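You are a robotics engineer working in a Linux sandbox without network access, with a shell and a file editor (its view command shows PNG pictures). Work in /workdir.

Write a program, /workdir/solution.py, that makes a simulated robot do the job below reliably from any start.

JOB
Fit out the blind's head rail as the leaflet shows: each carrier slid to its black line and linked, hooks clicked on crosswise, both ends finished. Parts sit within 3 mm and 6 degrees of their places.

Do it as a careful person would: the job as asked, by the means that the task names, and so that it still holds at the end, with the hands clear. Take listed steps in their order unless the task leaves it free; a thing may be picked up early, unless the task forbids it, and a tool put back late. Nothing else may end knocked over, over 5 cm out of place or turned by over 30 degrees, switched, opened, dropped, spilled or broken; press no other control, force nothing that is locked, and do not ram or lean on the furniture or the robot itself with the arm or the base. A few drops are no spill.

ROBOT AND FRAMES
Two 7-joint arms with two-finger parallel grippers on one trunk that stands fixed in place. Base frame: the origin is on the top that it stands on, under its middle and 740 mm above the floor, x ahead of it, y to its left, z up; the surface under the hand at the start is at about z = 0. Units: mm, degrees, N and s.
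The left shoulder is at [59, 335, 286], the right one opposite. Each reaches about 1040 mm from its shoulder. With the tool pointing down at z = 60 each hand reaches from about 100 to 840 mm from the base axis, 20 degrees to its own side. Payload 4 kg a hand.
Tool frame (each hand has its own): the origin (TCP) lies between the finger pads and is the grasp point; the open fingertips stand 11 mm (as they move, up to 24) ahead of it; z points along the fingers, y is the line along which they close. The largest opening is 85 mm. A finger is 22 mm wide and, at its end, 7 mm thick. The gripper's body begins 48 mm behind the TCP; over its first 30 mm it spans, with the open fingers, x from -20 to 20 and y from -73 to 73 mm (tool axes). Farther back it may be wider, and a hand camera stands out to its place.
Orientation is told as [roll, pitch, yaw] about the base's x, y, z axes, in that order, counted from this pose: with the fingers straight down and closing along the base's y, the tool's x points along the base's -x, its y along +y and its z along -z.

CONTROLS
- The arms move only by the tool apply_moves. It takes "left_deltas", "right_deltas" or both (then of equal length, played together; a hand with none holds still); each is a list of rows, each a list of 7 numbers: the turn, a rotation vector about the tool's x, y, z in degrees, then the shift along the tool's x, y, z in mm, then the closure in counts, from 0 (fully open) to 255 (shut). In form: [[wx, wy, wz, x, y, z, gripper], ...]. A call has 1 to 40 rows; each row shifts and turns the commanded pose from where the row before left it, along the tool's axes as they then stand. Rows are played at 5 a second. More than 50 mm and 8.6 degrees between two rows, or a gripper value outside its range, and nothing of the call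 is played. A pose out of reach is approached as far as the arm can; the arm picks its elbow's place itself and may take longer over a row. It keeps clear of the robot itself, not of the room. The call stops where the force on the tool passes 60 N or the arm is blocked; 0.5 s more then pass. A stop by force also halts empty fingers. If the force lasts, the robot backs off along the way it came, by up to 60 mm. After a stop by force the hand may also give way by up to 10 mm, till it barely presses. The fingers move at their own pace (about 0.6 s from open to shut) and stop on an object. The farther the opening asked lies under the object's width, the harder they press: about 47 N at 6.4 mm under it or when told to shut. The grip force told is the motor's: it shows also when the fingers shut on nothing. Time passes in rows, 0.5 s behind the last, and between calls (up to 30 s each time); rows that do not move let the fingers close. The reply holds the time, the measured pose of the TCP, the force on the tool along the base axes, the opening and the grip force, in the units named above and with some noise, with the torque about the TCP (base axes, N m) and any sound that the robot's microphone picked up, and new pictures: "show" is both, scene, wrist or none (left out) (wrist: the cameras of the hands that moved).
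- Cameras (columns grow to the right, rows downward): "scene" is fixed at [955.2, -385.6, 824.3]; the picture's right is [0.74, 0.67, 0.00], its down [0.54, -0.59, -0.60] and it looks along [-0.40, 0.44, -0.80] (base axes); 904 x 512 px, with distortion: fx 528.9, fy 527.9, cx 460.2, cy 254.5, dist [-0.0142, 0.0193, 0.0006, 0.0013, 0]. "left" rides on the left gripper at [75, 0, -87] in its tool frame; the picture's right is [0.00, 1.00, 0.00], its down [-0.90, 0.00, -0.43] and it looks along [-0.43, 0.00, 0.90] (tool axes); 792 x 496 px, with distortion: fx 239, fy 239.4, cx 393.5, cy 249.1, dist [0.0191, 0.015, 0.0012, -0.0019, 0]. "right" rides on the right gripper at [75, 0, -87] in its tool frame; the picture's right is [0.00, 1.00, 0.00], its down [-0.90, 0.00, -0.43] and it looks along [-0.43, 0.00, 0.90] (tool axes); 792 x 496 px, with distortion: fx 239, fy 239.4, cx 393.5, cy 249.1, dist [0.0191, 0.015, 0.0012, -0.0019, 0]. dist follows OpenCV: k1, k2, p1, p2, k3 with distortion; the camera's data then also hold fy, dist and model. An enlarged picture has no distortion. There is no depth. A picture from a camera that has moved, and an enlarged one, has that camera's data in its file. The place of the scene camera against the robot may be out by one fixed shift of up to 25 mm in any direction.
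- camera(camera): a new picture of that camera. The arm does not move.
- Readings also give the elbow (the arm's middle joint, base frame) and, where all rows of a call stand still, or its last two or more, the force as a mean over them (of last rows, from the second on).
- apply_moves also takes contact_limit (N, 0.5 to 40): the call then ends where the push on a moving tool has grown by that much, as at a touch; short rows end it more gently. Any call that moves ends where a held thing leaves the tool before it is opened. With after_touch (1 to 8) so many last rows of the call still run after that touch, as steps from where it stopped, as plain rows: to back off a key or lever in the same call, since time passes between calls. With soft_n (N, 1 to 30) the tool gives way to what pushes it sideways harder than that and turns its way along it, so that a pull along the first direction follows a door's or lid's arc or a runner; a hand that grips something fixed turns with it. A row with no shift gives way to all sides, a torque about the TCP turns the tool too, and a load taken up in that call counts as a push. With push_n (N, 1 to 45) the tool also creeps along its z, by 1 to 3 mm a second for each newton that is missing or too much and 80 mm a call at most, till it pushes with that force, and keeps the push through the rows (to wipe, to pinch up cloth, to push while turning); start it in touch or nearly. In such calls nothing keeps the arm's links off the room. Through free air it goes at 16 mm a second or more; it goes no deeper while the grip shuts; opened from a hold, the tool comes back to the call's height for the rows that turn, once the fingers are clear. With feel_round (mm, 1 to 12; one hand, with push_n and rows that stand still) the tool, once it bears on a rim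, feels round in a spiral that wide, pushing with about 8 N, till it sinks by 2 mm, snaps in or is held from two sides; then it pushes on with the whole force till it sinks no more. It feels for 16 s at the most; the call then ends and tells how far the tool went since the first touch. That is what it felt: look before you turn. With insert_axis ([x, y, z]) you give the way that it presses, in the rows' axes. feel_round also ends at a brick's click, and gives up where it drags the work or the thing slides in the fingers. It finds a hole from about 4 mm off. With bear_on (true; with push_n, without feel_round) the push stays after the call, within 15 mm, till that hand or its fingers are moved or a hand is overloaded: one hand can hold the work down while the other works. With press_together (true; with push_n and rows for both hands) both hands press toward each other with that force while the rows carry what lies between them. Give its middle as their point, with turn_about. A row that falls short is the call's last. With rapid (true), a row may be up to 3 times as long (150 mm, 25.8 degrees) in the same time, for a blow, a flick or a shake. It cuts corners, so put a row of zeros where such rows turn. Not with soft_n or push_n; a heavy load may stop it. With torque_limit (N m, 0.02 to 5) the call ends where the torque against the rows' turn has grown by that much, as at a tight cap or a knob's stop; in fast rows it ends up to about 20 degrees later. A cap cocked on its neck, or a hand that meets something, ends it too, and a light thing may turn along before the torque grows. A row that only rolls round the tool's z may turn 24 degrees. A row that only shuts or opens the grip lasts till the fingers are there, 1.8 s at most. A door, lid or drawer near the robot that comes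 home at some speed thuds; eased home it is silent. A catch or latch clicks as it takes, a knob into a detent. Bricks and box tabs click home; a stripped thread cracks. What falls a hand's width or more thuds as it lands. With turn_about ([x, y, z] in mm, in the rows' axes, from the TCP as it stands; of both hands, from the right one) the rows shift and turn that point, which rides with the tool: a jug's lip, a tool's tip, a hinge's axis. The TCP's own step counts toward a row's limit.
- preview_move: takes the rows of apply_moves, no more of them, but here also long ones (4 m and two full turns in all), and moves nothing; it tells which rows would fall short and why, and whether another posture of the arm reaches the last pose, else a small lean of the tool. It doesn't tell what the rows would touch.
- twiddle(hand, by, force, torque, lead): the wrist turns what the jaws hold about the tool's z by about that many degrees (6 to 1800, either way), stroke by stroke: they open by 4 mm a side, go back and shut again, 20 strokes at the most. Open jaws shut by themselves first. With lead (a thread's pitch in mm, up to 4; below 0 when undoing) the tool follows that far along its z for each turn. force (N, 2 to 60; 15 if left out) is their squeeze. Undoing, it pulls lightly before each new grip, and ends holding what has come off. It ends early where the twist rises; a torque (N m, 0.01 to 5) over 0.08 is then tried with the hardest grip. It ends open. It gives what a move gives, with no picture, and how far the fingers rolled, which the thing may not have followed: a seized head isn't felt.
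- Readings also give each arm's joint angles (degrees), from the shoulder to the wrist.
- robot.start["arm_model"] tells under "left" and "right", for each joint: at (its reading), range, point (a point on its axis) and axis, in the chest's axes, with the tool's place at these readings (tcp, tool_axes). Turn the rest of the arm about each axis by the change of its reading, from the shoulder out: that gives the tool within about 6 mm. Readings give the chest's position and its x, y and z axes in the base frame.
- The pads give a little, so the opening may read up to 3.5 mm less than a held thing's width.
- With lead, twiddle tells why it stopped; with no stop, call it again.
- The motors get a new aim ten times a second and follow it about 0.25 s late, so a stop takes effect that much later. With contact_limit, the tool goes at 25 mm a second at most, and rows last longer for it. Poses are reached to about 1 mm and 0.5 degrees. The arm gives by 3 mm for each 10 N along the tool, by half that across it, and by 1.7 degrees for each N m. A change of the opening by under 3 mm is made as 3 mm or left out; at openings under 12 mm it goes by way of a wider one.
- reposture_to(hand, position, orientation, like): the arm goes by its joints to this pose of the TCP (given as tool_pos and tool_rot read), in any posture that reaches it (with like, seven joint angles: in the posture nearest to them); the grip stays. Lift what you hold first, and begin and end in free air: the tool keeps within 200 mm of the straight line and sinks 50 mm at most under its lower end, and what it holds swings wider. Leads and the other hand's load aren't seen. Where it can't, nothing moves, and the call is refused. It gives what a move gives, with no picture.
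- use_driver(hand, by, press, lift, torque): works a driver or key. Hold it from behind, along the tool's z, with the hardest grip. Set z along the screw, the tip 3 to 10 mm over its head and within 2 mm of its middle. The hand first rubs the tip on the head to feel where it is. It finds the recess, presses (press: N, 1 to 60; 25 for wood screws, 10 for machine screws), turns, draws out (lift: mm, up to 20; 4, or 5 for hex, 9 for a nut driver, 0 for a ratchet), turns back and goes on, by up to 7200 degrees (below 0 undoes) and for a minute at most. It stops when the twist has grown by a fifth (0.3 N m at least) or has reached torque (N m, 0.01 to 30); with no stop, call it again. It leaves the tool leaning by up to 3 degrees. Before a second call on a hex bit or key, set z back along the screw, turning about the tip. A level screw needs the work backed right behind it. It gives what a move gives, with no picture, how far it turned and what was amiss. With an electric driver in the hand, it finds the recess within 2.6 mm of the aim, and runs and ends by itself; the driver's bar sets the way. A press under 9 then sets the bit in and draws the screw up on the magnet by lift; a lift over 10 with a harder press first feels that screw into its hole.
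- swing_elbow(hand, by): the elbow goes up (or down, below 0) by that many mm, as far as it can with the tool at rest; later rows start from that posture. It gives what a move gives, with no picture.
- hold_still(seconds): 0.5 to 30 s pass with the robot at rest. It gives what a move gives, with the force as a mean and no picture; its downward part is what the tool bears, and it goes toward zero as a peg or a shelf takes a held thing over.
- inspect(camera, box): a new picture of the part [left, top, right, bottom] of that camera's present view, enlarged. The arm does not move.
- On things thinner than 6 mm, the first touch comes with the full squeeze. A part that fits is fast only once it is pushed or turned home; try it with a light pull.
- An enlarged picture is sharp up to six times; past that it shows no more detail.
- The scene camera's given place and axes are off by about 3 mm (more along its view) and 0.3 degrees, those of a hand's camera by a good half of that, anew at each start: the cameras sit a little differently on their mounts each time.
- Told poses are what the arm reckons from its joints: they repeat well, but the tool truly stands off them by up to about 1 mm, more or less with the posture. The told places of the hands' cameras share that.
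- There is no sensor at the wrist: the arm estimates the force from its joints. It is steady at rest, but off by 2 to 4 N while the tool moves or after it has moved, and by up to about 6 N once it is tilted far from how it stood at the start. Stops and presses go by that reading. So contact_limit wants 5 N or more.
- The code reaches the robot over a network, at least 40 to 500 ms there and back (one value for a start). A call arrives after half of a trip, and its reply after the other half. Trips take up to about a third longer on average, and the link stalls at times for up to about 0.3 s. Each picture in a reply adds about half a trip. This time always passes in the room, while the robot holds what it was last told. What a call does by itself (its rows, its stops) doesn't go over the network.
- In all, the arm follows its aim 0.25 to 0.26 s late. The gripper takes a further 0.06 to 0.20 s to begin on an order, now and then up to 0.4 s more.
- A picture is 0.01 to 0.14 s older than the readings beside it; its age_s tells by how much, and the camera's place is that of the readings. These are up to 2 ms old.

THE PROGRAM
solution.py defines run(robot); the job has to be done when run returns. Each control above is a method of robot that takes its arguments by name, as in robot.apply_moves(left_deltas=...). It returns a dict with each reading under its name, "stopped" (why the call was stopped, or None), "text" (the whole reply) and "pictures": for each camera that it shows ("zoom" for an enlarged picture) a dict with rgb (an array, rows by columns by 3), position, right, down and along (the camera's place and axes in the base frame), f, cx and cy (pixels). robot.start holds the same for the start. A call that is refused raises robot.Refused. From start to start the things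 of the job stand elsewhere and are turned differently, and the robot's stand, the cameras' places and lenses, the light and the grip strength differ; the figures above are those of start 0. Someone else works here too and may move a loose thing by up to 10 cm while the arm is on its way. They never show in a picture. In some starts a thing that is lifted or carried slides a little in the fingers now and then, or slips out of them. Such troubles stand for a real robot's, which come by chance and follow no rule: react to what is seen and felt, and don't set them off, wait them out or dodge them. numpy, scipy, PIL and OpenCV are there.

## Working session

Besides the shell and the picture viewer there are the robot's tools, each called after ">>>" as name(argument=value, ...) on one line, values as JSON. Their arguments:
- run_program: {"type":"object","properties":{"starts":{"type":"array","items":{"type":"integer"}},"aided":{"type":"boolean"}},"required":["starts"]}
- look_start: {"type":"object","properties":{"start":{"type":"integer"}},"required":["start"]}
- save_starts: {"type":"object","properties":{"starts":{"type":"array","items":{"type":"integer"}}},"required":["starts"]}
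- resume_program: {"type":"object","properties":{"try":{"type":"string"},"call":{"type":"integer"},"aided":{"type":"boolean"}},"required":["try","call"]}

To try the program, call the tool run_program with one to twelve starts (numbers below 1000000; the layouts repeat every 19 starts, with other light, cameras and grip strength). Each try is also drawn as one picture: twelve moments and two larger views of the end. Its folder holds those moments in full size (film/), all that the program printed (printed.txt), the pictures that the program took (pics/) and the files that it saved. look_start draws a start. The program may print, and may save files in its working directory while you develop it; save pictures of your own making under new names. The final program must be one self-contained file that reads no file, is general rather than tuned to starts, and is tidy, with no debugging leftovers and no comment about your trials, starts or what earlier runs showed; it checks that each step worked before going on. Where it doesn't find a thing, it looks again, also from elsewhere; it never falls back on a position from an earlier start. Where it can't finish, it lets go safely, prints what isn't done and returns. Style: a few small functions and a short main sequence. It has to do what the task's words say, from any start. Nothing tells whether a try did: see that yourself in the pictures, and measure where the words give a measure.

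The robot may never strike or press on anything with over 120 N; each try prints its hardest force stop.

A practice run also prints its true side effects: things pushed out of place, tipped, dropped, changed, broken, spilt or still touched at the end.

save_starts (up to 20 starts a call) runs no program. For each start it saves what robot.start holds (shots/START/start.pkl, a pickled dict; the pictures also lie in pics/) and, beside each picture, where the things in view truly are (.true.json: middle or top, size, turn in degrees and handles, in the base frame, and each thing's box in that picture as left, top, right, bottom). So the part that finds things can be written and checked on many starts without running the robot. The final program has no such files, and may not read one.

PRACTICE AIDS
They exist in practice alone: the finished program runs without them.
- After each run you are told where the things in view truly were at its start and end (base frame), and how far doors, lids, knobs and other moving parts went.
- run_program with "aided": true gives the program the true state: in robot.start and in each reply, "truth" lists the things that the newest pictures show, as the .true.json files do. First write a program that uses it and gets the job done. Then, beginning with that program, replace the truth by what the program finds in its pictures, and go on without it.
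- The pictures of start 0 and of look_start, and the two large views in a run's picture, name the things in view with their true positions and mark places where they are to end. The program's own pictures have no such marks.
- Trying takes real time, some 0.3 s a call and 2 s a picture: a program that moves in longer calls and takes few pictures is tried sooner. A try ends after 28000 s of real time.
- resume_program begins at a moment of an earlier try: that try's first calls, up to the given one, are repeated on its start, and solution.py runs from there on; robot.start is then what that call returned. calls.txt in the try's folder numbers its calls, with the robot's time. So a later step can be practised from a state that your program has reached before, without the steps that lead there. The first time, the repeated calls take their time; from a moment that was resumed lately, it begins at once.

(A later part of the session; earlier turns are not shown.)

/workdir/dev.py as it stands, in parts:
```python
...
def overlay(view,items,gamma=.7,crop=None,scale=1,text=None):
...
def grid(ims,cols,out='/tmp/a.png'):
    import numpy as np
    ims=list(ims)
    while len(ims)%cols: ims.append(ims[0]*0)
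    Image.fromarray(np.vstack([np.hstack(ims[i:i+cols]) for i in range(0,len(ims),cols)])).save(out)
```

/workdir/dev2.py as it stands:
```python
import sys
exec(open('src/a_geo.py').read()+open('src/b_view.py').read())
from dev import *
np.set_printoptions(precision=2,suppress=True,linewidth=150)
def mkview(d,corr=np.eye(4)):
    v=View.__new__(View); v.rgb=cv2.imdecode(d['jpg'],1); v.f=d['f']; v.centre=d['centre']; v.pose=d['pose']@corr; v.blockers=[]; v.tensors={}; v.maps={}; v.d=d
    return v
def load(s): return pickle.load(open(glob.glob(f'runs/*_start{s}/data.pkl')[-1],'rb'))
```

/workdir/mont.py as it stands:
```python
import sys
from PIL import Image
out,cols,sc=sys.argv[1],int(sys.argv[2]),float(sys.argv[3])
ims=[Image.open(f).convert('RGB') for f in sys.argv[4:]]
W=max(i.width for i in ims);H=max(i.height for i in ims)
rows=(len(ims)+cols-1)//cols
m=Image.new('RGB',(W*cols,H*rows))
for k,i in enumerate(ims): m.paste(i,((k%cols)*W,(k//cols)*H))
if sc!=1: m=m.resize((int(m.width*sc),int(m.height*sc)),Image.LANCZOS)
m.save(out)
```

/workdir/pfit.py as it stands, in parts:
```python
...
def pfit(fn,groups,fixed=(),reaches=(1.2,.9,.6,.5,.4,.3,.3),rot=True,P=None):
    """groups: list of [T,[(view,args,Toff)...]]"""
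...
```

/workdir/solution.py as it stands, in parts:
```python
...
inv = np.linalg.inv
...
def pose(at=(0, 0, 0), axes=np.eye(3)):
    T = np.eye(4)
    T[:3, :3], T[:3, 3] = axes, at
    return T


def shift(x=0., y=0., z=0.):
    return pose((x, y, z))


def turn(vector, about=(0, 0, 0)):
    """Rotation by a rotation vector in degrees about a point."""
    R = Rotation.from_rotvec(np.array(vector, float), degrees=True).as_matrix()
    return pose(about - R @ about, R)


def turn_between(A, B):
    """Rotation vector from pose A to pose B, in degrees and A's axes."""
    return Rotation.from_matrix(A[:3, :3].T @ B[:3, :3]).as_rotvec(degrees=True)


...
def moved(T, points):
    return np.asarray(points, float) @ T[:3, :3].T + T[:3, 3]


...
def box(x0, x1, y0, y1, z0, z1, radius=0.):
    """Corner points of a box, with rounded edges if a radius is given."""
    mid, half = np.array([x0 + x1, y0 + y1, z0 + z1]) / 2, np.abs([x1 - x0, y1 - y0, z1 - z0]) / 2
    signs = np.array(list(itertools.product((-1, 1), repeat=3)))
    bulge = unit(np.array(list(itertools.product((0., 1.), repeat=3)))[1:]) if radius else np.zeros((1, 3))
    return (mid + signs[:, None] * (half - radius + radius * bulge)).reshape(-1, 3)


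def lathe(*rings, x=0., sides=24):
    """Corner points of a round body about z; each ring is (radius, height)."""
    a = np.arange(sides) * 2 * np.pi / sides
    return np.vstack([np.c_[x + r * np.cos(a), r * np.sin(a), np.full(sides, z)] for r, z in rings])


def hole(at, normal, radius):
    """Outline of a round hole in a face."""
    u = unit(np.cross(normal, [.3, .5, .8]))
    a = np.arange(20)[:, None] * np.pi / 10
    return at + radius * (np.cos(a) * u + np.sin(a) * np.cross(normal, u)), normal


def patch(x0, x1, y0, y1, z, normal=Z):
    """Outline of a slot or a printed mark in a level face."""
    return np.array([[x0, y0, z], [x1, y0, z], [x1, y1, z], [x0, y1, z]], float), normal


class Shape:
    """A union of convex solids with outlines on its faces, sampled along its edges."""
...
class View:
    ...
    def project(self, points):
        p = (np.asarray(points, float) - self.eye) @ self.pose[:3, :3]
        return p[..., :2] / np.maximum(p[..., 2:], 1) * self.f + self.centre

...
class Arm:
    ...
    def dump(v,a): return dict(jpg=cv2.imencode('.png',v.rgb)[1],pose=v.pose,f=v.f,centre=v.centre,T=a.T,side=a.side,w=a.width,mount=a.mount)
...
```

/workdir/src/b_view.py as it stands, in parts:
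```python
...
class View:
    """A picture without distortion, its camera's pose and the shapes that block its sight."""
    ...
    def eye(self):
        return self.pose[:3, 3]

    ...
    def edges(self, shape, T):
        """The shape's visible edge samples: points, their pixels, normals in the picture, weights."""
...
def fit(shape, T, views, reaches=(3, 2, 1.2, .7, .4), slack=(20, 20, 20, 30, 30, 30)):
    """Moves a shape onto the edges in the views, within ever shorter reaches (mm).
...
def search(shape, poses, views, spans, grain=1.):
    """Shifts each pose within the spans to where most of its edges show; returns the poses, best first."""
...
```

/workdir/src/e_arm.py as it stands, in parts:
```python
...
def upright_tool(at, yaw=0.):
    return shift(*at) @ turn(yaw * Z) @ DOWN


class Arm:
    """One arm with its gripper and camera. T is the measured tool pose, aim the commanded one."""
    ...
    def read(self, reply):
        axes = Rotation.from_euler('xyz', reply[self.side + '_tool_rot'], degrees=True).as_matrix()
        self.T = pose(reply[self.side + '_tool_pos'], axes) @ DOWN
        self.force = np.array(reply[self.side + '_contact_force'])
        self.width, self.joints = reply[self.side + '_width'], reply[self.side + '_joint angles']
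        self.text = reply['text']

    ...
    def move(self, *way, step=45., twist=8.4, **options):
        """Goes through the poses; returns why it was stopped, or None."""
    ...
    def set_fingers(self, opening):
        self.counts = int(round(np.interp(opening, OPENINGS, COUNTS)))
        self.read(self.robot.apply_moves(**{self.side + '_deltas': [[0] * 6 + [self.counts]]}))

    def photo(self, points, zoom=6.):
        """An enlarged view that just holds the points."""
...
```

View /tmp/a.png

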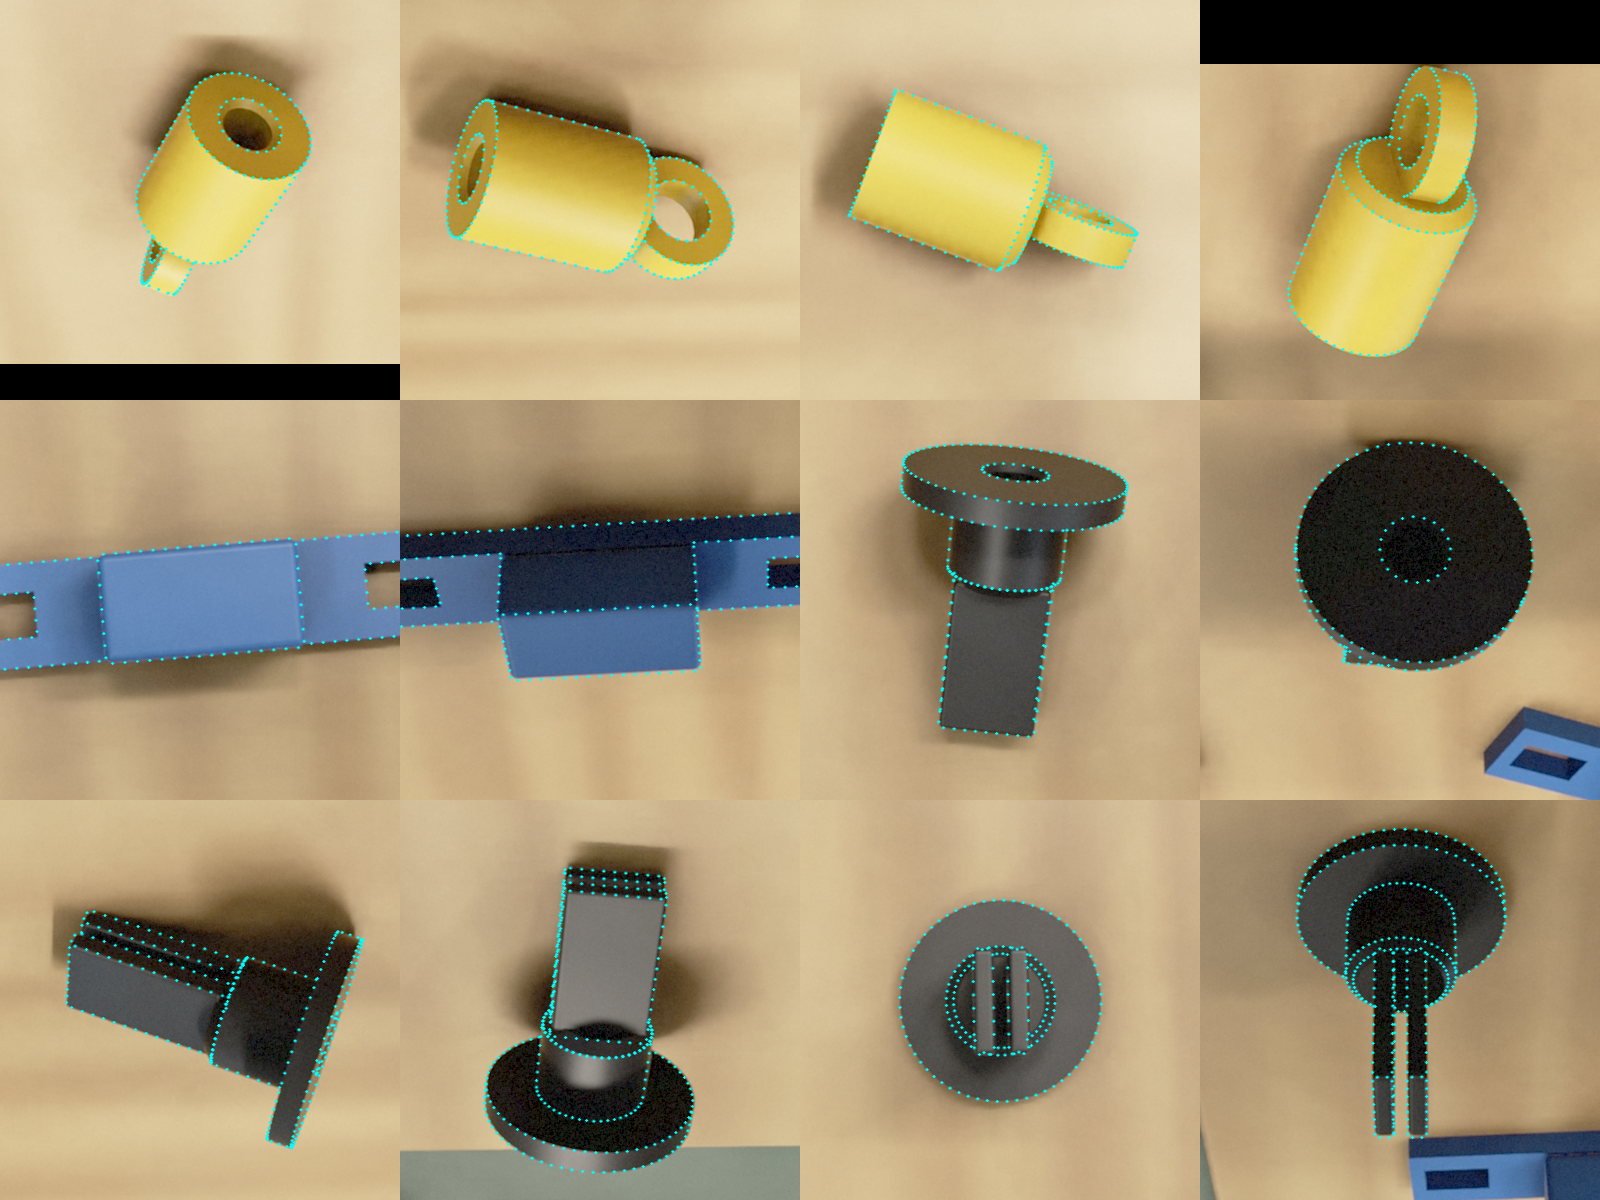

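```bash
cd /workdir && cat > src/c_parts.py <<'E'


# ---------------------------------------------------------------- the parts
# Each part's own axes are those it has in the finished rail: x toward the open end, z up.

def slider(half, *extras):
    return Shape([box(-half, half, -16.5, 16.5, 0, 19, 1.3), box(-half, half, -9.5, 9.5, 16, 36), *extras],
                 [hole(np.array([s * half, 0, 9.5]), s * X, 3.9) for s in SIDES])


def tip_length(opening):
    """How far the fingertips stand ahead of the TCP."""
    return np.sqrt(57.15 ** 2 - (opening / 2 - 4.9) ** 2) - 32.05


def pads(opening):
    """The two finger pads in the tool's axes."""
    tip, inner, a = tip_length(opening), opening / 2, np.radians(np.arange(0, 91, 22.5))
    rim = [(11, tip - 37.4), *zip(6.2 + 4.8 * np.cos(a), tip - 4.8 + 4.8 * np.sin(a))]
    seam = np.array([[11, inner + 1.55, tip - 37.4], [11, inner + 1.55, tip - 4.8]])
    return Shape([[(k * x, s * y, z) for x, z in rim for k in SIDES for y in (inner, inner + 6.6)] for s in SIDES],
                 [(seam * [1, s, 1], X) for s in SIDES], step=1)


SIDES = (-1, 1)
LENGTH, LINES, SPINDLE = 430., 53.5 + 81 * np.arange(5), 15.
RAIL = Shape([box(0, 34, -21, 21, 0, 32, 1.5), lathe((3, 32), (3, 43), (2, 44), x=SPINDLE),
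              box(34, LENGTH, -19.8, 19.8, 0, 3.1),
              moved(shift(z=13) @ turn(90 * Y), lathe((3, 34), (3, 425.2), (1, 427.2), sides=16)),
              *(box(34, LENGTH, s * 16.95, s * 19.8, 3.1, 23.3) for s in SIDES),
              *(box(34, LENGTH, s * 10.45, s * 19.8, 23.3, 26) for s in SIDES)],
             [patch(x - .95, x + .95, s * 11.4, s * 18.9, 26) for x in LINES for s in SIDES], step=2)
CARRIER = slider(18, lathe((4.8, 36), (4.8, 40.6)), lathe((3, 40.6), (3, 48), (2, 49)),
                 *(lathe((2.2, 36), (2.2, 39.1), (.8, 40.8), x=s * 14.45, sides=12) for s in SIDES))
STOP = slider(7)
PLUG = Shape([box(0, 11.9, -20.7, 20.7, .3, 31.7), box(-11.8, 0, -16.4, 16.4, 4.2, 22)],
             [hole(np.array([-11.8, 0, 13]), -X, 3.9)])
LINK = Shape([box(-33.5, 33.5, -6.5, 6.5, 0, 4), box(-11.9, 11.9, -6.5, 6.5, 4, 13.8)],
             [patch(s * 21, s * 31, -2.9, 2.9, z, n) for s in SIDES for z, n in ((4, Z), (0, -Z))])
HOOK = Shape([lathe((13.5, 0), (13.5, 3), sides=32), lathe((7, 3), (7, 12.4), (6.3, 13)),
              *(box(s * .9, s * 3.1, -6, 6, 13, 33) for s in SIDES)], [hole(0 * Z, -Z, 4.05)])
EYE = Shape([lathe((8, 0), (8, 18.5), (6.5, 20)), moved(shift(z=25.1) @ turn(90 * X), lathe((7, -2), (7, 2)))],
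            [hole(0 * Z, -Z, 4.05), *(hole(np.array([0, 2 * s, 25.1]), s * Y, 4) for s in SIDES)])
E
python - <<'E'
s=open('/workdir/src/b_view.py').read()
s+='''

def locate(shape, poses, views, spans, grain=1., tries=6, **options):
    """The best fit among the most promising poses, with its score."""
    return max((fit(shape, T, views, **options) for T in search(shape, poses, views, spans, grain)[:tries]),
               key=lambda result: result[1])
'''
open('/workdir/src/b_view.py','w').write(s)
s=open('/workdir/src/e_arm.py').read()
s=s.rstrip()+'''

    def calibrate(self):
        """Finds where the camera truly sits, from a picture of the finger pads."""
        self.set_fingers(50)
        shape = pads(50.3)
        view = self.photo(moved(self.T, box(-11, 11, -36, 36, -25, 30)))
        view.pose = self.mount
        T, score = locate(shape, [shift(*(k * self.mount[:3, 2])) for k in range(-8, 9, 2)], [view], (6, 6, 0), .3, 9,
                          reaches=(1.2, .7, .4, .3), slack=(5, 5, 5, .01, .01, .01))
        self.correction = inv(self.mount) @ inv(T) @ self.mount
        return score
'''
open('/workdir/src/e_arm.py','w').write(s)
E
cat > xlib.py <<'E'


import pickle,time
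np.set_printoptions(precision=2,suppress=True,linewidth=170)
def ov(view,items,name):
    im=(255*(view.rgb/255.)**.7).astype(np.uint8)
    for shape,T in items:
        for u in view.edges(shape,T)[1]: cv2.circle(im,(int(u[0]*16),int(u[1]*16)),14,(0,255,255),-1,cv2.LINE_AA,4)
    cv2.imwrite(name+'.png',im[...,::-1])
def rel(A,B): return np.r_[(inv(A)@B)[:3,3],turn_between(A,B)]
def rep(a,tag,r=None):
    snd=[l for l in a.text.split('\n') if 'sound' in l.lower() or 'heard' in l.lower() or 'click' in l.lower()]
    print(tag,'F',a.force,'w',a.width,'err',rel(a.aim,a.T)[:3],r or '',snd or '')
def truth(robot,name): return [t for t in robot.start['truth'] if name in t['name']]
def pair(a,c,yaw=0,z=100,half=45):
    F=shift(c[0],c[1],0)@turn(yaw*Z); vs=[]
    for k in (1,-1):
        a.move(F@upright_tool([30,k*55,z])); vs.append(a.photo(moved(F,box(-half,half,-half,half,20,21))))
    return vs
LEVEL=(20,20,2,.01,.01,10)
E
cat > x1.py <<'E'
def run(robot):
    L,R=Arm(robot,'left'),Arm(robot,'right')
    R.move(pose([*R.T[:2,3],335],R.T[:3,:3]),upright_tool([350,-520,300],-40))
    print('cal',L.calibrate(),L.correction[:3,3])
    t=truth(robot,'rail')[0]; rail=pose([*t['centre'][:2],0])@turn(t['yaw']*Z)@shift(-215)
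    L.set_fingers(85); vs=[]
    for x in (100,420):
        L.move(rail@upright_tool([x,0,160])); vs.append(L.photo(moved(rail,box(x-100,x+60,-40,40,0,30))))
    rail,s=fit(RAIL,rail,vs,slack=LEVEL); print('rail',rail[:3,3],turn_between(np.eye(4),rail),s)
    c=np.array([482,310,32.]); vs=pair(L,c)
    T,s=locate(CARRIER,[shift(c[0],c[1],8)@turn(a*Z) for a in range(-90,90,8)],vs,(8,8,2)); print('carrier',T[:3,3],s)
    G=upright_tool([0,0,25+tip_length(19)])
    L.set_fingers(40)
    L.move(T@shift(z=40)@G); rep(L,'above'); r=L.move(T@G,contact_limit=8); rep(L,'down',r)
    L.set_fingers(0); rep(L,'grip'); print(L.text)
    hold=inv(L.T)@T
    L.move(shift(z=60)@L.aim); rep(L,'lift')
    goal=rail@shift(LENGTH+18+6,0,3.5)
    L.move(shift(z=60)@goal@inv(hold)); L.move(shift(z=10)@goal@inv(hold))
    for i in range(3):
        v=L.photo(moved(rail,box(LENGTH-60,LENGTH+45,-35,35,0,50)))
        v.blockers=[(pads(L.width),L.T)]
        T,s=fit(CARRIER,L.T@hold,[v],slack=(3,.3,3,.5,5,.5)); print('held',rel(L.T@hold,T),s); hold=inv(L.T)@T
        v.blockers+=[(CARRIER,T)]
        r2,s=fit(RAIL,rail,[v],slack=(20,20,2,.01,.01,.1)); print('rail',rel(rail,r2),s); rail=r2
        v.blockers=v.blockers[:1]; ov(v,[(CARRIER,T),(RAIL,rail)],f'pre{i}')
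        goal=rail@shift(LENGTH+18+4,0,3.5); print('off',rel(goal,L.T@hold))
        L.move(goal@inv(hold)@inv(L.T)@L.aim if i else goal@inv(hold)); rep(L,'adj')
    print('off',rel(goal,L.T@hold))
    for d in (4,3,3,5,15,20,40,80,80,80):
        r=L.move(shift(*(-d*rail[:3,0]))@L.aim,contact_limit=10); rep(L,f'in {d}',r); print('   at',rel(rail,L.T@hold))
        if r: break
    v=L.photo(moved(L.T@hold,box(-80,30,-35,35,0,50))); v.blockers=[(pads(L.width),L.T)]
    T,s=fit(CARRIER,L.T@hold,[v],slack=(3,.3,3,.5,5,.5)); print('held',rel(L.T@hold,T),s)
    r2,s=fit(RAIL,rail,[v],slack=(20,20,2,.01,.01,.1)); print('rail',rel(rail,r2),s); ov(v,[(CARRIER,T),(RAIL,r2)],'slid')
    L.set_fingers(30); rep(L,'open'); L.move(shift(z=60)@L.aim); rep(L,'up')
E
cat src/*.py xlib.py x1.py > solution.py
```

```text
(no output)
```

>>> run_program(starts=[5], aided=true)

```text
start 5: the program ran to its end; ended at 58 s after 38 calls; force stops 0; side effects: none; picture: runs/010_start5/film.png
truly, at the start (base frame, mm): blind head rail middle [370.0, -20.0, 22.0], turned 90.0 degrees; slat carrier middle [635.0, 275.0, 28.0], turned 81.0 degrees; slat carrier middle [508.0, 188.0, 33.0], turned -78.0 degrees; slat carrier middle [452.0, 227.0, 33.0], turned 23.0 degrees; slat carrier middle [482.0, 310.0, 33.0], turned -136.0 degrees; slat carrier middle [576.0, 13.0, 30.0], turned 68.0 degrees; red end stop middle [638.0, 77.0, 7.0], turned -170.0 degrees; grey end plug middle [572.0, 215.0, 24.0], turned 90.0 degrees; blue spacer link middle [555.0, -302.0, 15.0], turned 95.0 degrees; blue spacer link middle [361.0, -319.0, 7.0], turned -175.0 degrees; blue spacer link middle [562.0, -191.0, 15.0], turned -115.0 degrees; blue spacer link middle [565.0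, -110.0, 15.0], turned -148.0 degrees; black slat hook middle [498.0, -338.0, 25.0], turned 91.0 degrees; black slat hook middle [508.0, -236.0, 16.0], turned -6.0 degrees; black slat hook middle [410.0, -223.0, 9.0], turned 98.0 degrees; black slat hook middle [442.0, -188.0, 8.0], turned -17.0 degrees
truly, at the end (base frame, mm): blind head rail middle [373.0, -218.0, 22.0], turned 92.0 degrees; slat carrier middle [635.0, 275.0, 28.0], turned 81.0 degrees; slat carrier middle [508.0, 188.0, 33.0], turned -78.0 degrees; slat carrier middle [452.0, 227.0, 33.0], turned 23.0 degrees; slat carrier middle [370.0, -113.0, 28.0], turned -89.0 degrees; slat carrier middle [576.0, 13.0, 30.0], turned 68.0 degrees; red end stop middle [638.0, 77.0, 7.0], turned -170.0 degrees; grey end plug middle [572.0, 215.0, 24.0], turned 90.0 degrees; blue spacer link middle [555.0, -302.0, 15.0], turned 95.0 degrees; blue spacer link middle [364.0, -440.0, 7.0], turned -178.0 degrees; blue spacer link middle [562.0, -191.0, 15.0], turned -115.0 degrees; blue spacer link middle [565.0, -110.0, 15.0], turned -148.0 degrees; black slat hook middle [498.0, -338.0, 25.0], turned 91.0 degrees; black slat hook middle [508.0, -236.0, 16.0], turned -6.0 degrees; black slat hook middle [412.0, -223.0, 9.0], turned 99.0 degrees; black slat hook middle [442.0, -188.0, 8.0], turned -17.0 degrees
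300.1]
right_tool_rot: [-0.1, 0.1, -40.1]
right_contact_force: [-0.4, -0.4, 0.4]
right_mean force: [-0.36, -0.41, 0.41]
right_moment: [0.14, 0.02, 0.18]
right_width: 85.2
right_finger_force: 0.0
right_joint angles: [33.6, 25.0, 94.8, 102.8, -25.1, 80.4, -154.1]
right_elbow: [219.1, -239.0, 665.1]
left joints allow a turn about the tool's z of: [100.0, -360.0]
chest position: [-0.0, -0.2, 285.7]
chest axes: [[1.0, 0.0, 0.0], [0.0, 1.0, 0.0], [0.0, 0.0, 1.0]]
lift F [-0.9  0.8 -0.2] w 18.8 err [ 0.95 -0.75 -0.28]  
held [-0.41  0.1   0.75 -0.07 -0.13 -0.06] 0.7237291355808774
rail [-0.71  0.43 -0.56  0.    0.    0.  ] 0.9193592343157448
off [ 2.21  0.92 10.61 -0.06  0.1  -0.32]
adj F [-0.1  0.4 -0.4] w 18.8 err [0.77 0.32 0.37]  
held [ 0.    0.04  0.16  0.03 -0.13 -0.03] 0.6493955197718023
rail [-0.02 -0.09 -0.49 -0.    0.   -0.  ] 0.9403924979744667
off [ 0.28  1.18 -0.22  0.   -0.05 -0.38]
adj F [ 0.2  0.3 -0.3] w 18.8 err [0.15 0.2  0.78]  
held [ 0.05  0.01 -0.18  0.02  0.07  0.02] 0.6561229868214883
rail [ 0.22  0.1  -0.27 -0.    0.    0.  ] 0.9383806003672874
off [ 0.22 -0.13 -0.01  0.02  0.01  0.15]
adj F [ 0.2  0.3 -0.3] w 18.8 err [-0.09  0.05  0.69]  
off [-0.52 -0.91  0.28  0.08 -0.05  0.07]
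in 4 F [-0.5  1.9  0.3] w 18.8 err [ 0.12 -0.34  0.69]  
   at [447.28  -1.3    3.78   0.08  -0.05   0.07]
in 3 F [-0.3  1.4 -2.6] w 18.8 err [0.61 0.27 0.59]  
   at [443.87  -0.78   3.88  -0.02  -0.15   0.07]
in 3 F [ 0.3  1.  -2.2] w 18.8 err [0.61 0.18 0.99]  
   at [440.78  -0.88   3.48  -0.02  -0.05   0.17]
in 5 F [-0.5  1.2 -2.8] w 18.8 err [0.11 0.48 0.89]  
   at [436.37  -0.48   3.58   0.08  -0.15   0.07]
in 15 F [ 0.5  0.5 -0.5] w 18.8 err [0.61 0.02 0.19]  
   at [420.78  -1.04   4.28  -0.02  -0.05   0.07]
in 20 F [-0.1  1.1 -0.1] w 18.8 err [0.31 0.66 0.19]  
   at [401.08  -0.4    4.28  -0.02  -0.05   0.07]
in 40 F [-0.8  1.1 -2.3] w 18.8 err [0.51 0.64 0.49]  
   at [360.88  -0.42   3.98  -0.02  -0.05   0.07]
in 80 F [-0.5  0.6 -1.1] w 18.8 err [0.71 0.5  0.39]  
   at [280.68  -0.56   4.08  -0.02  -0.05   0.07]
in 80 F [-0.6  1.6 -3.3] w 18.8 err [0.01 0.85 0.1 ]  
   at [201.38  -0.2    4.38  -0.02  -0.05   0.07]
in 80 F [ 0.   2.  -1.7] w 18.8 err [0.31 0.91 0.1 ]  
   at [121.17  -0.14   4.38  -0.02  -0.15   0.17]
held [ 0.21  0.   -0.27  0.   -0.07  0.01] 0.512933146768646
rail [-0.3  -1.11  1.13  0.    0.    0.02] 0.27116315093722154
open F [0.5 2.4 0.8] w 30.0 err [ 0.51  0.71 -0.3 ]  
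up F [0.2 1.5 1. ] w 30.0 err [-0.29  0.41 -0.31]
```

```bash
cd /workdir && head -12 runs/010_start5/printed.txt | cut -c1-200; python mont.py /tmp/a.png 2 1 runs/010_start5/pre0.png runs/010_start5/pre2.png runs/010_start5/slid.png runs/010_start5/pics/$(ls runs/010_start5/pics | grep png | sed -n 2p)
```

```text
cal 0.7924860854487557 [-1.54 -0.23  3.36]
rail [ 371.22 -233.36    1.89] [-0.    0.   90.11] 0.7471565760252066
carrier [482.66 310.88   7.61] 0.791702380794153
above F [0.4 1.5 0.7] w 40.0 err [0.14 0.11 0.22]  
down F [-0.6  1.4  1. ] w 39.6 err [0.83 0.24 0.02]  
grip F [-0.5  1.4  1.3] w 18.8 err [ 0.68  0.24 -0.28]  
clock: 24.4
left_tool_pos: [481.9, 310.6, 57.8]
left_tool_rot: [0.0, -0.2, 44.4]
left_contact_force: [-0.5, 1.4, 1.3]
left_mean force: [-0.58, 1.4, 1.15]
left_moment: [-0.15, -0.06, 0.2]
```

View /tmp/a.png

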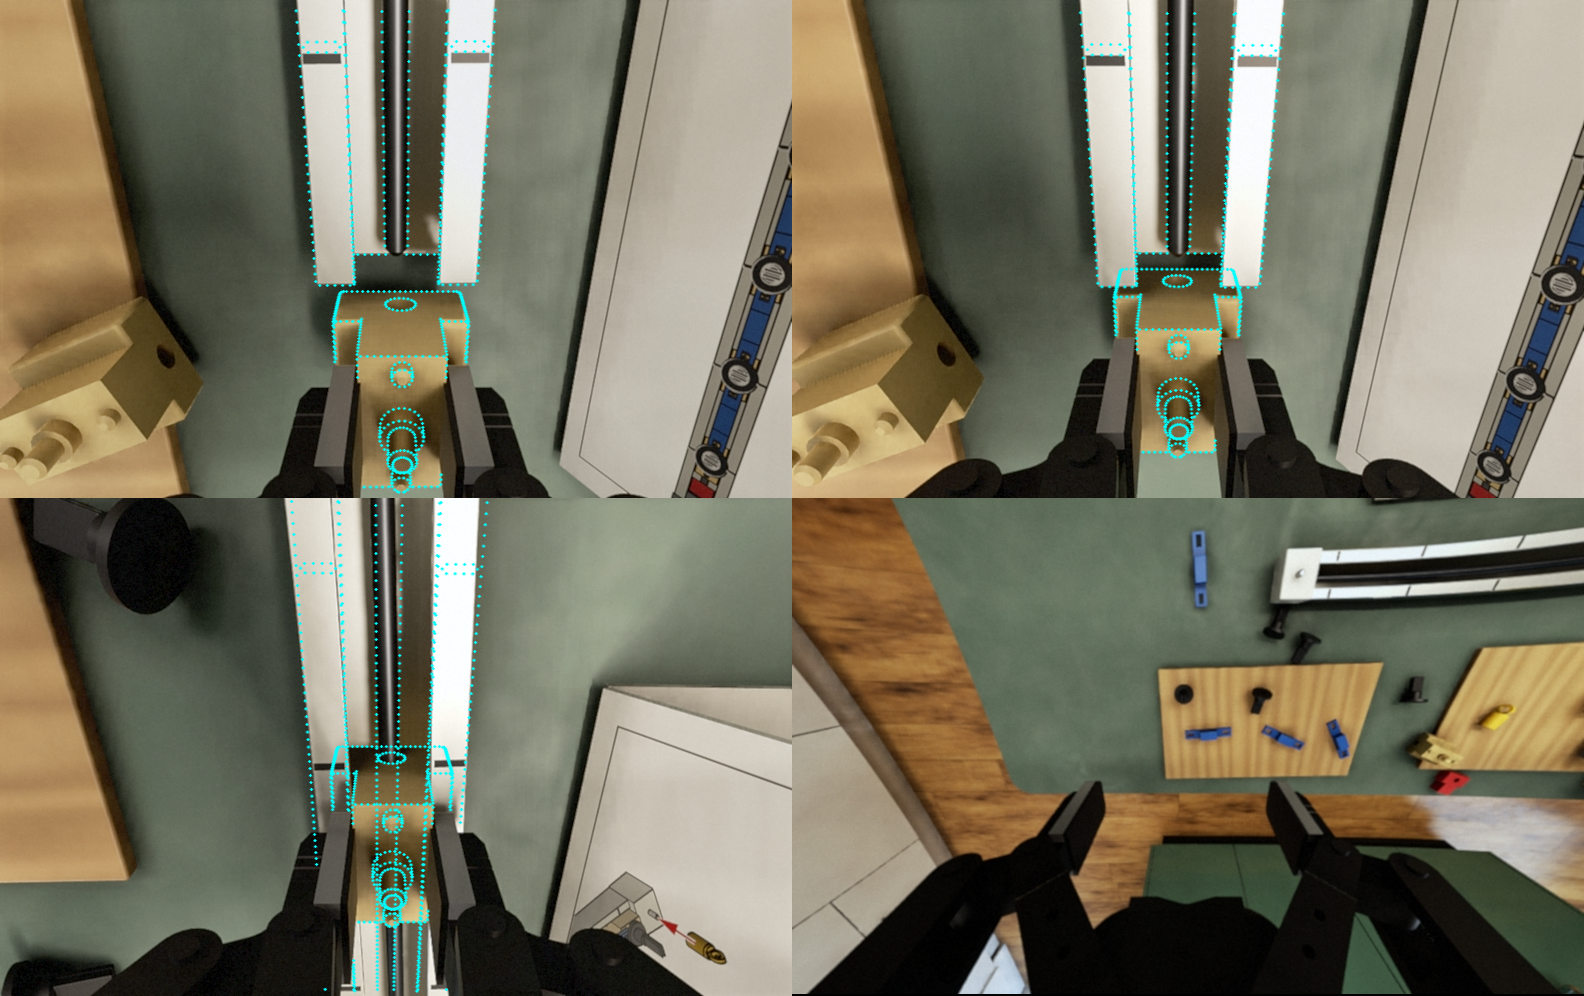

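```bash
cd /workdir && cat >> xlib.py <<'E'
def both(a,shape,hold,rail,name,pts,rs=(20,20,5,.01,.01,.1)):
    v=a.photo(pts); v.blockers=[(pads(a.width),a.T)]
    T,s=fit(shape,a.T@hold,[v],slack=(3,.3,3,.5,5,.5)); v.blockers+=[(shape,T)]
    r2,s2=fit(RAIL,rail,[v],(5,3,2,1.2,.7,.4),slack=rs); v.blockers=v.blockers[:1]; ov(v,[(shape,T),(RAIL,r2)],name)
    print(name,'held',rel(a.T@hold,T),round(s,2),'rail',rel(rail,r2)[[0,1,2,5]],round(s2,2))
    return inv(a.T)@T,r2
def lines(v,rail):
    xs,ys=np.meshgrid(np.arange(-10,440,.1),np.r_[np.arange(-17,-13,.5),np.arange(13,17,.5)])
    uv=v.project(moved(rail,np.dstack([xs,ys,xs*0+26]))).astype(np.float32)
    g=cv2.remap(v.rgb,uv,None,cv2.INTER_LINEAR).mean(2).mean(0); out=[]
    for l in LINES:
        m=abs(xs[0]-l)<7; q=g[m]
        if q.min()>0: dk=q<(np.median(q)+q.min())/2; out.append(xs[0][m][dk].mean())
    return np.array(out)
E
cat > x1.py <<'E'
def run(robot):
    L,R=Arm(robot,'left'),Arm(robot,'right')
    R.move(pose([*R.T[:2,3],335],R.T[:3,:3]),upright_tool([350,-520,300],-40))
    print('cal',L.calibrate(),L.correction[:3,3])
    t=truth(robot,'rail')[0]; rail=pose([*t['centre'][:2],0])@turn(t['yaw']*Z)@shift(-215)
    L.set_fingers(85); vs=[]
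    for x in (100,420):
        L.move(rail@upright_tool([x,0,160])); vs.append(L.photo(moved(rail,box(x-100,x+60,-40,40,0,30))))
    rail,s=fit(RAIL,rail,vs,slack=LEVEL); print('rail',rail[:3,3],turn_between(np.eye(4),rail),s)
    D=[]
    for x in (390,310,230,150,70,20):
        L.move(rail@upright_tool([x+40,0,100],0)); v=L.photo(moved(rail,box(x-85,x+55,-40,40,0,30))); D.append(v)
        print(x,lines(v,rail))
    pickle.dump([(v.rgb,v.pose,v.f,v.centre) for v in D],open('rail.pkl','wb'))
    L.move(shift(z=60)@L.aim,rail@upright_tool([420,0,160]))
    c=np.array([482,310,32.]); vs=pair(L,c)
    T,s=locate(CARRIER,[shift(c[0],c[1],8)@turn(a*Z) for a in range(-90,90,8)],vs,(8,8,2)); print('carrier',T[:3,3],s)
    G=upright_tool([0,0,25+tip_length(19)])
    L.set_fingers(40)
    L.move(T@shift(z=40)@G); r=L.move(T@G,contact_limit=8)
    L.set_fingers(0)
    hold=inv(L.T)@T
    L.move(shift(z=60)@L.aim)
    goal=rail@shift(LENGTH+18+6,0,3.5)
    L.move(shift(z=60)@goal@inv(hold)); L.move(shift(z=10)@goal@inv(hold))
    pts=moved(rail,box(LENGTH-60,LENGTH+45,-35,35,0,50))
    for i in range(2):
        hold,rail=both(L,CARRIER,hold,rail,f'pre{i}',pts)
        goal=rail@shift(LENGTH+18+4,0,3.3)
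        L.move(goal@inv(hold)@inv(L.T)@L.aim if i else goal@inv(hold))
    print('off',rel(goal,L.T@hold))
    for i,d in enumerate((10,15,22)):
        r=L.move(shift(*(-d*rail[:3,0]))@L.aim,contact_limit=10); rep(L,f'in {d}',r); print('   at',rel(rail,L.T@hold))
        hold,rail=both(L,CARRIER,hold,rail,f'in{i}',pts)
    T=L.T@hold
    L.set_fingers(28); L.move(shift(*(35*rail[:3,0]))@L.aim); L.set_fingers(0); rep(L,'shut')
    x=(inv(rail)@T)[0,3]+18+11
    L.move(rail@upright_tool([x+5,0,19+tip_length(0)])); rep(L,'low')
    for x in (380,300,200,100,LINES[0]+1.5+29):
        r=L.move(rail@upright_tool([x,0,19+tip_length(0)]),contact_limit=10); rep(L,f'push {x}',r)
        v=L.photo(moved(rail,box(x-110,x+10,-35,35,0,50))); v.blockers=[(pads(1),L.T)]
        T,s=fit(CARRIER,rail@shift(x-29,0,3.1),[v]); v.blockers+=[(CARRIER,T)]
        r2,s2=fit(RAIL,rail,[v],(5,3,2,1.2,.7,.4),slack=LEVEL); print('  carrier',rel(rail,T),round(s,2),'rail',rel(rail,r2),round(s2,2)); ov(v,[(CARRIER,T),(RAIL,r2)],f'push{int(x)}')
    L.move(shift(*(5*rail[:3,0]))@L.aim); L.move(shift(z=80)@L.aim); rep(L,'up')
E
cat src/*.py xlib.py x1.py > solution.py
```

```text
(no output)
```

>>> run_program(starts=[5], aided=true)

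```text
start 5: the program ran to its end; ended at 77 s after 58 calls; force stops 0; side effects: none; picture: runs/011_start5/film.png
truly, at the start (base frame, mm): blind head rail middle [370.0, -20.0, 22.0], turned 90.0 degrees; slat carrier middle [635.0, 275.0, 28.0], turned 81.0 degrees; slat carrier middle [508.0, 188.0, 33.0], turned -78.0 degrees; slat carrier middle [452.0, 227.0, 33.0], turned 23.0 degrees; slat carrier middle [482.0, 310.0, 33.0], turned -136.0 degrees; slat carrier middle [576.0, 13.0, 30.0], turned 68.0 degrees; red end stop middle [638.0, 77.0, 7.0], turned -170.0 degrees; grey end plug middle [572.0, 215.0, 24.0], turned 90.0 degrees; blue spacer link middle [555.0, -302.0, 15.0], turned 95.0 degrees; blue spacer link middle [361.0, -319.0, 7.0], turned -175.0 degrees; blue spacer link middle [562.0, -191.0, 15.0], turned -115.0 degrees; blue spacer link middle [565.0, -110.0, 15.0], turned -148.0 degrees; black slat hook middle [498.0, -338.0, 25.0], turned 91.0 degrees; black slat hook middle [508.0, -236.0, 16.0], turned -6.0 degrees; black slat hook middle [410.0, -223.0, 9.0], turned 98.0 degrees; black slat hook middle [442.0, -188.0, 8.0], turned -17.0 degrees
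truly, at the end (base frame, mm): blind head rail middle [370.0, -20.0, 22.0], turned 90.0 degrees; slat carrier middle [635.0, 275.0, 28.0], turned 81.0 degrees; slat carrier middle [508.0, 188.0, 33.0], turned -78.0 degrees; slat carrier middle [452.0, 227.0, 33.0], turned 23.0 degrees; slat carrier middle [370.0, -180.0, 28.0], turned -90.0 degrees; slat carrier middle [576.0, 13.0, 30.0], turned 68.0 degrees; red end stop middle [638.0, 77.0, 7.0], turned -170.0 degrees; grey end plug middle [572.0, 215.0, 24.0], turned 90.0 degrees; blue spacer link middle [555.0, -302.0, 15.0], turned 95.0 degrees; blue spacer link middle [361.0, -319.0, 7.0], turned -175.0 degrees; blue spacer link middle [562.0, -191.0, 15.0], turned -115.0 degrees; blue spacer link middle [565.0, -110.0, 15.0], turned -148.0 degrees; black slat hook middle [498.0, -338.0, 25.0], turned 91.0 degrees; black slat hook middle [508.0, -236.0, 16.0], turned -6.0 degrees; black slat hook middle [410.0, -223.0, 9.0], turned 98.0 degrees; black slat hook middle [442.0, -188.0, 8.0], turned -17.0 degrees
cal 0.7932650572913066 [-1.54 -0.23  3.37]
rail [ 371.21 -233.47    1.99] [-0.    0.   90.08] 0.7465313255930569
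390 [378.35]
310 [297.8]
230 [216.85]
150 [135.2]
70 [54.45]
20 [53.75]
carrier [482.29 310.89   8.05] 0.7702764880090848
pre0 held [-0.42 -0.09  0.27 -0.1  -0.12  0.06] 0.73 rail [-0.36  0.64 -1.86  0.  ] 0.93
pre1 held [ 0.03 -0.04  0.07 -0.03 -0.09  0.02] 0.65 rail [-0.08  0.06 -0.43 -0.  ] 0.94
off [-0.94 -0.31  0.39  0.11 -0.39 -0.08]
in 10 F [1.4 1.5 0.8] w 18.8 err [ 0.73  0.17 -0.82]  
   at [440.67  -0.39   3.89   0.11  -0.29  -0.08]
in0 held [ 0.22  0.02 -0.3  -0.01 -0.04 -0.01] 0.56 rail [-0.36  0.1   0.1  -0.  ] 0.93
in 15 F [-0.7  1.5  2.3] w 18.8 err [ 0.03  0.39 -0.92]  
   at [426.96  -0.25   3.59   0.1   -0.33  -0.1 ]
in1 held [ 0.07 -0.02 -0.1  -0.    0.05  0.02] 0.54 rail [-0.08  0.13  0.09 -0.  ] 0.9
in 22 F [1.7 2.7 0.7] w 18.8 err [ 0.43  0.02 -0.63]  
   at [404.71  -0.77   3.1    0.09  -0.28  -0.17]
in2 held [ 0.09  0.   -0.1  -0.01 -0.06  0.02] 0.55 rail [-0.16 -0.36  0.14 -0.  ] 0.88
shut F [-0.3  1.6  0.8] w 0.0 err [ 0.43  0.37 -0.82]  
low F [-0.6  2.4 -0.2] w 0.0 err [ 0.12 -0.29 -0.08]  
push 380 F [0.8 2.5 1. ] w 0.0 err [ 0.68  0.5  -0.28]  
  carrier [351.76   4.76   1.89   6.59  -0.59   0.08] 0.43 rail [ 0.48 -0.53 -0.08  0.    0.    0.11] 0.77
push 300 F [-1.   2.  -0.2] w 0.0 err [ 0.09  0.01 -0.28]  
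  carrier [271.74   3.7    2.61   6.14  -0.63   0.51] 0.47 rail [ 0.2  -0.12 -0.16  0.   -0.    0.02] 0.7
push 200 F [-0.4  1.4  0.1] w 0.0 err [ 0.28  0.25 -0.78]  
  carrier [171.84   3.99   2.19   6.23  -0.69   0.09] 0.47 rail [ 0.25 -0.15 -0.04  0.   -0.    0.02] 0.7
push 100 F [ 0.4  1.3 -0.3] w 0.0 err [0.18 0.4  0.03]  
  carrier [73.44  3.93  1.7   6.49 -2.62  0.05] 0.44 rail [ 0.8  -0.12  1.66 -0.    0.    0.07] 0.6
push 84.0 F [ 0.8  2.8 -0.3] w 0.0 err [-0.12  0.42 -0.07]  
  carrier [56.91  3.68  1.97  6.25 -1.93 -0.04] 0.44 rail [ 0.27 -0.33  1.73 -0.   -0.    0.27] 0.53
up F [-0.9  1.6  0.3] w 0.0 err [ 0.09  0.11 -1.57]
```

```bash
cd /workdir && cat > t1.py <<'E'
from pfit import *
exec(open('src/c_parts.py').read())
def railp(l0=54,l4=379,hl=34,h0=0,sx=15,hw=21,hh=32,st=44,r=1.5):
    return Shape([box(h0, hl, -hw, hw, 0, hh, r), lathe((3, hh), (3, st-1), (2, st), x=sx),
              box(hl, LENGTH, -19.8, 19.8, 0, 3.1),
              moved(shift(z=13) @ turn(90 * Y), lathe((3, hl), (3, 425.2), (1, 427.2), sides=16)),
              *(box(hl, LENGTH, s * 16.95, s * 19.8, 3.1, 23.3) for s in SIDES),
              *(box(hl, LENGTH, s * 10.45, s * 19.8, 23.3, 26) for s in SIDES)],
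             [patch(x - .95, x + .95, s * 11.4, s * 18.9, 26) for x in np.linspace(l0,l4,5) for s in SIDES], step=1)
vs=[]
for rgb,P,f,c in pickle.load(open('runs/011_start5/rail.pkl','rb')):
    v=View.__new__(View); v.rgb,v.pose,v.f,v.centre=rgb,P,f,c; v.blockers=[];v.tensors={};v.maps={}; vs.append(v)
T=pose([371,-234,0])@turn(90.08*Z); G=[]
for v in vs:
    T1,s=fit(railp(),T,[v],slack=(5,5,5,.01,.01,.1)); print(T1[:3,3],s); G.append([T1,[(v,())]])
P=pfit(railp,[G[0]],['l0','hl','h0','sx','hw','hh','st','r'],(1,.7,.5,.4),rot=False); print(G[0][0][:3,3])
Q=pfit(railp,G[-2:],['l4','hl'],(1,.7,.5,.4,.3),rot=False); print(G[-1][0][:3,3],G[-2][0][:3,3])
grid([overlay(vs[0],[(railp(**P),G[0][0])]),overlay(vs[-1],[(railp(**Q),G[-1][0])]),overlay(vs[-2],[(railp(**Q),G[-2][0])]),cv2.imread('runs/011_start5/push84.png')[...,::-1]],2)
E
python t1.py
```

```text
[ 371.04 -233.99    0.65] 0.8723908906148987
[ 371.   -233.37    1.83] 0.8034193897272742
[ 371.12 -235.08    2.5 ] 0.7566549303641127
[ 371.01 -233.37    0.62] 0.814672963503881
[ 371.21 -233.22    3.11] 0.7575338249909177
[ 371.02 -234.      2.45] 0.7169513406911349
railp {'l0': 54.0, 'l4': 379.49, 'hl': 34.0, 'h0': 0.0, 'sx': 15.0, 'hw': 21.0, 'hh': 32.0, 'st': 44.0, 'r': 1.5} score 0.77
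[ 371.   -234.39    0.43]
railp {'l0': 54.22, 'l4': 379.0, 'hl': 34.0, 'h0': 0.03, 'sx': 14.7, 'hw': 20.73, 'hh': 33.26, 'st': 43.97, 'r': 0.05} score 0.72
[ 370.98 -233.71    1.29] [ 371.11 -233.11    0.97]
```

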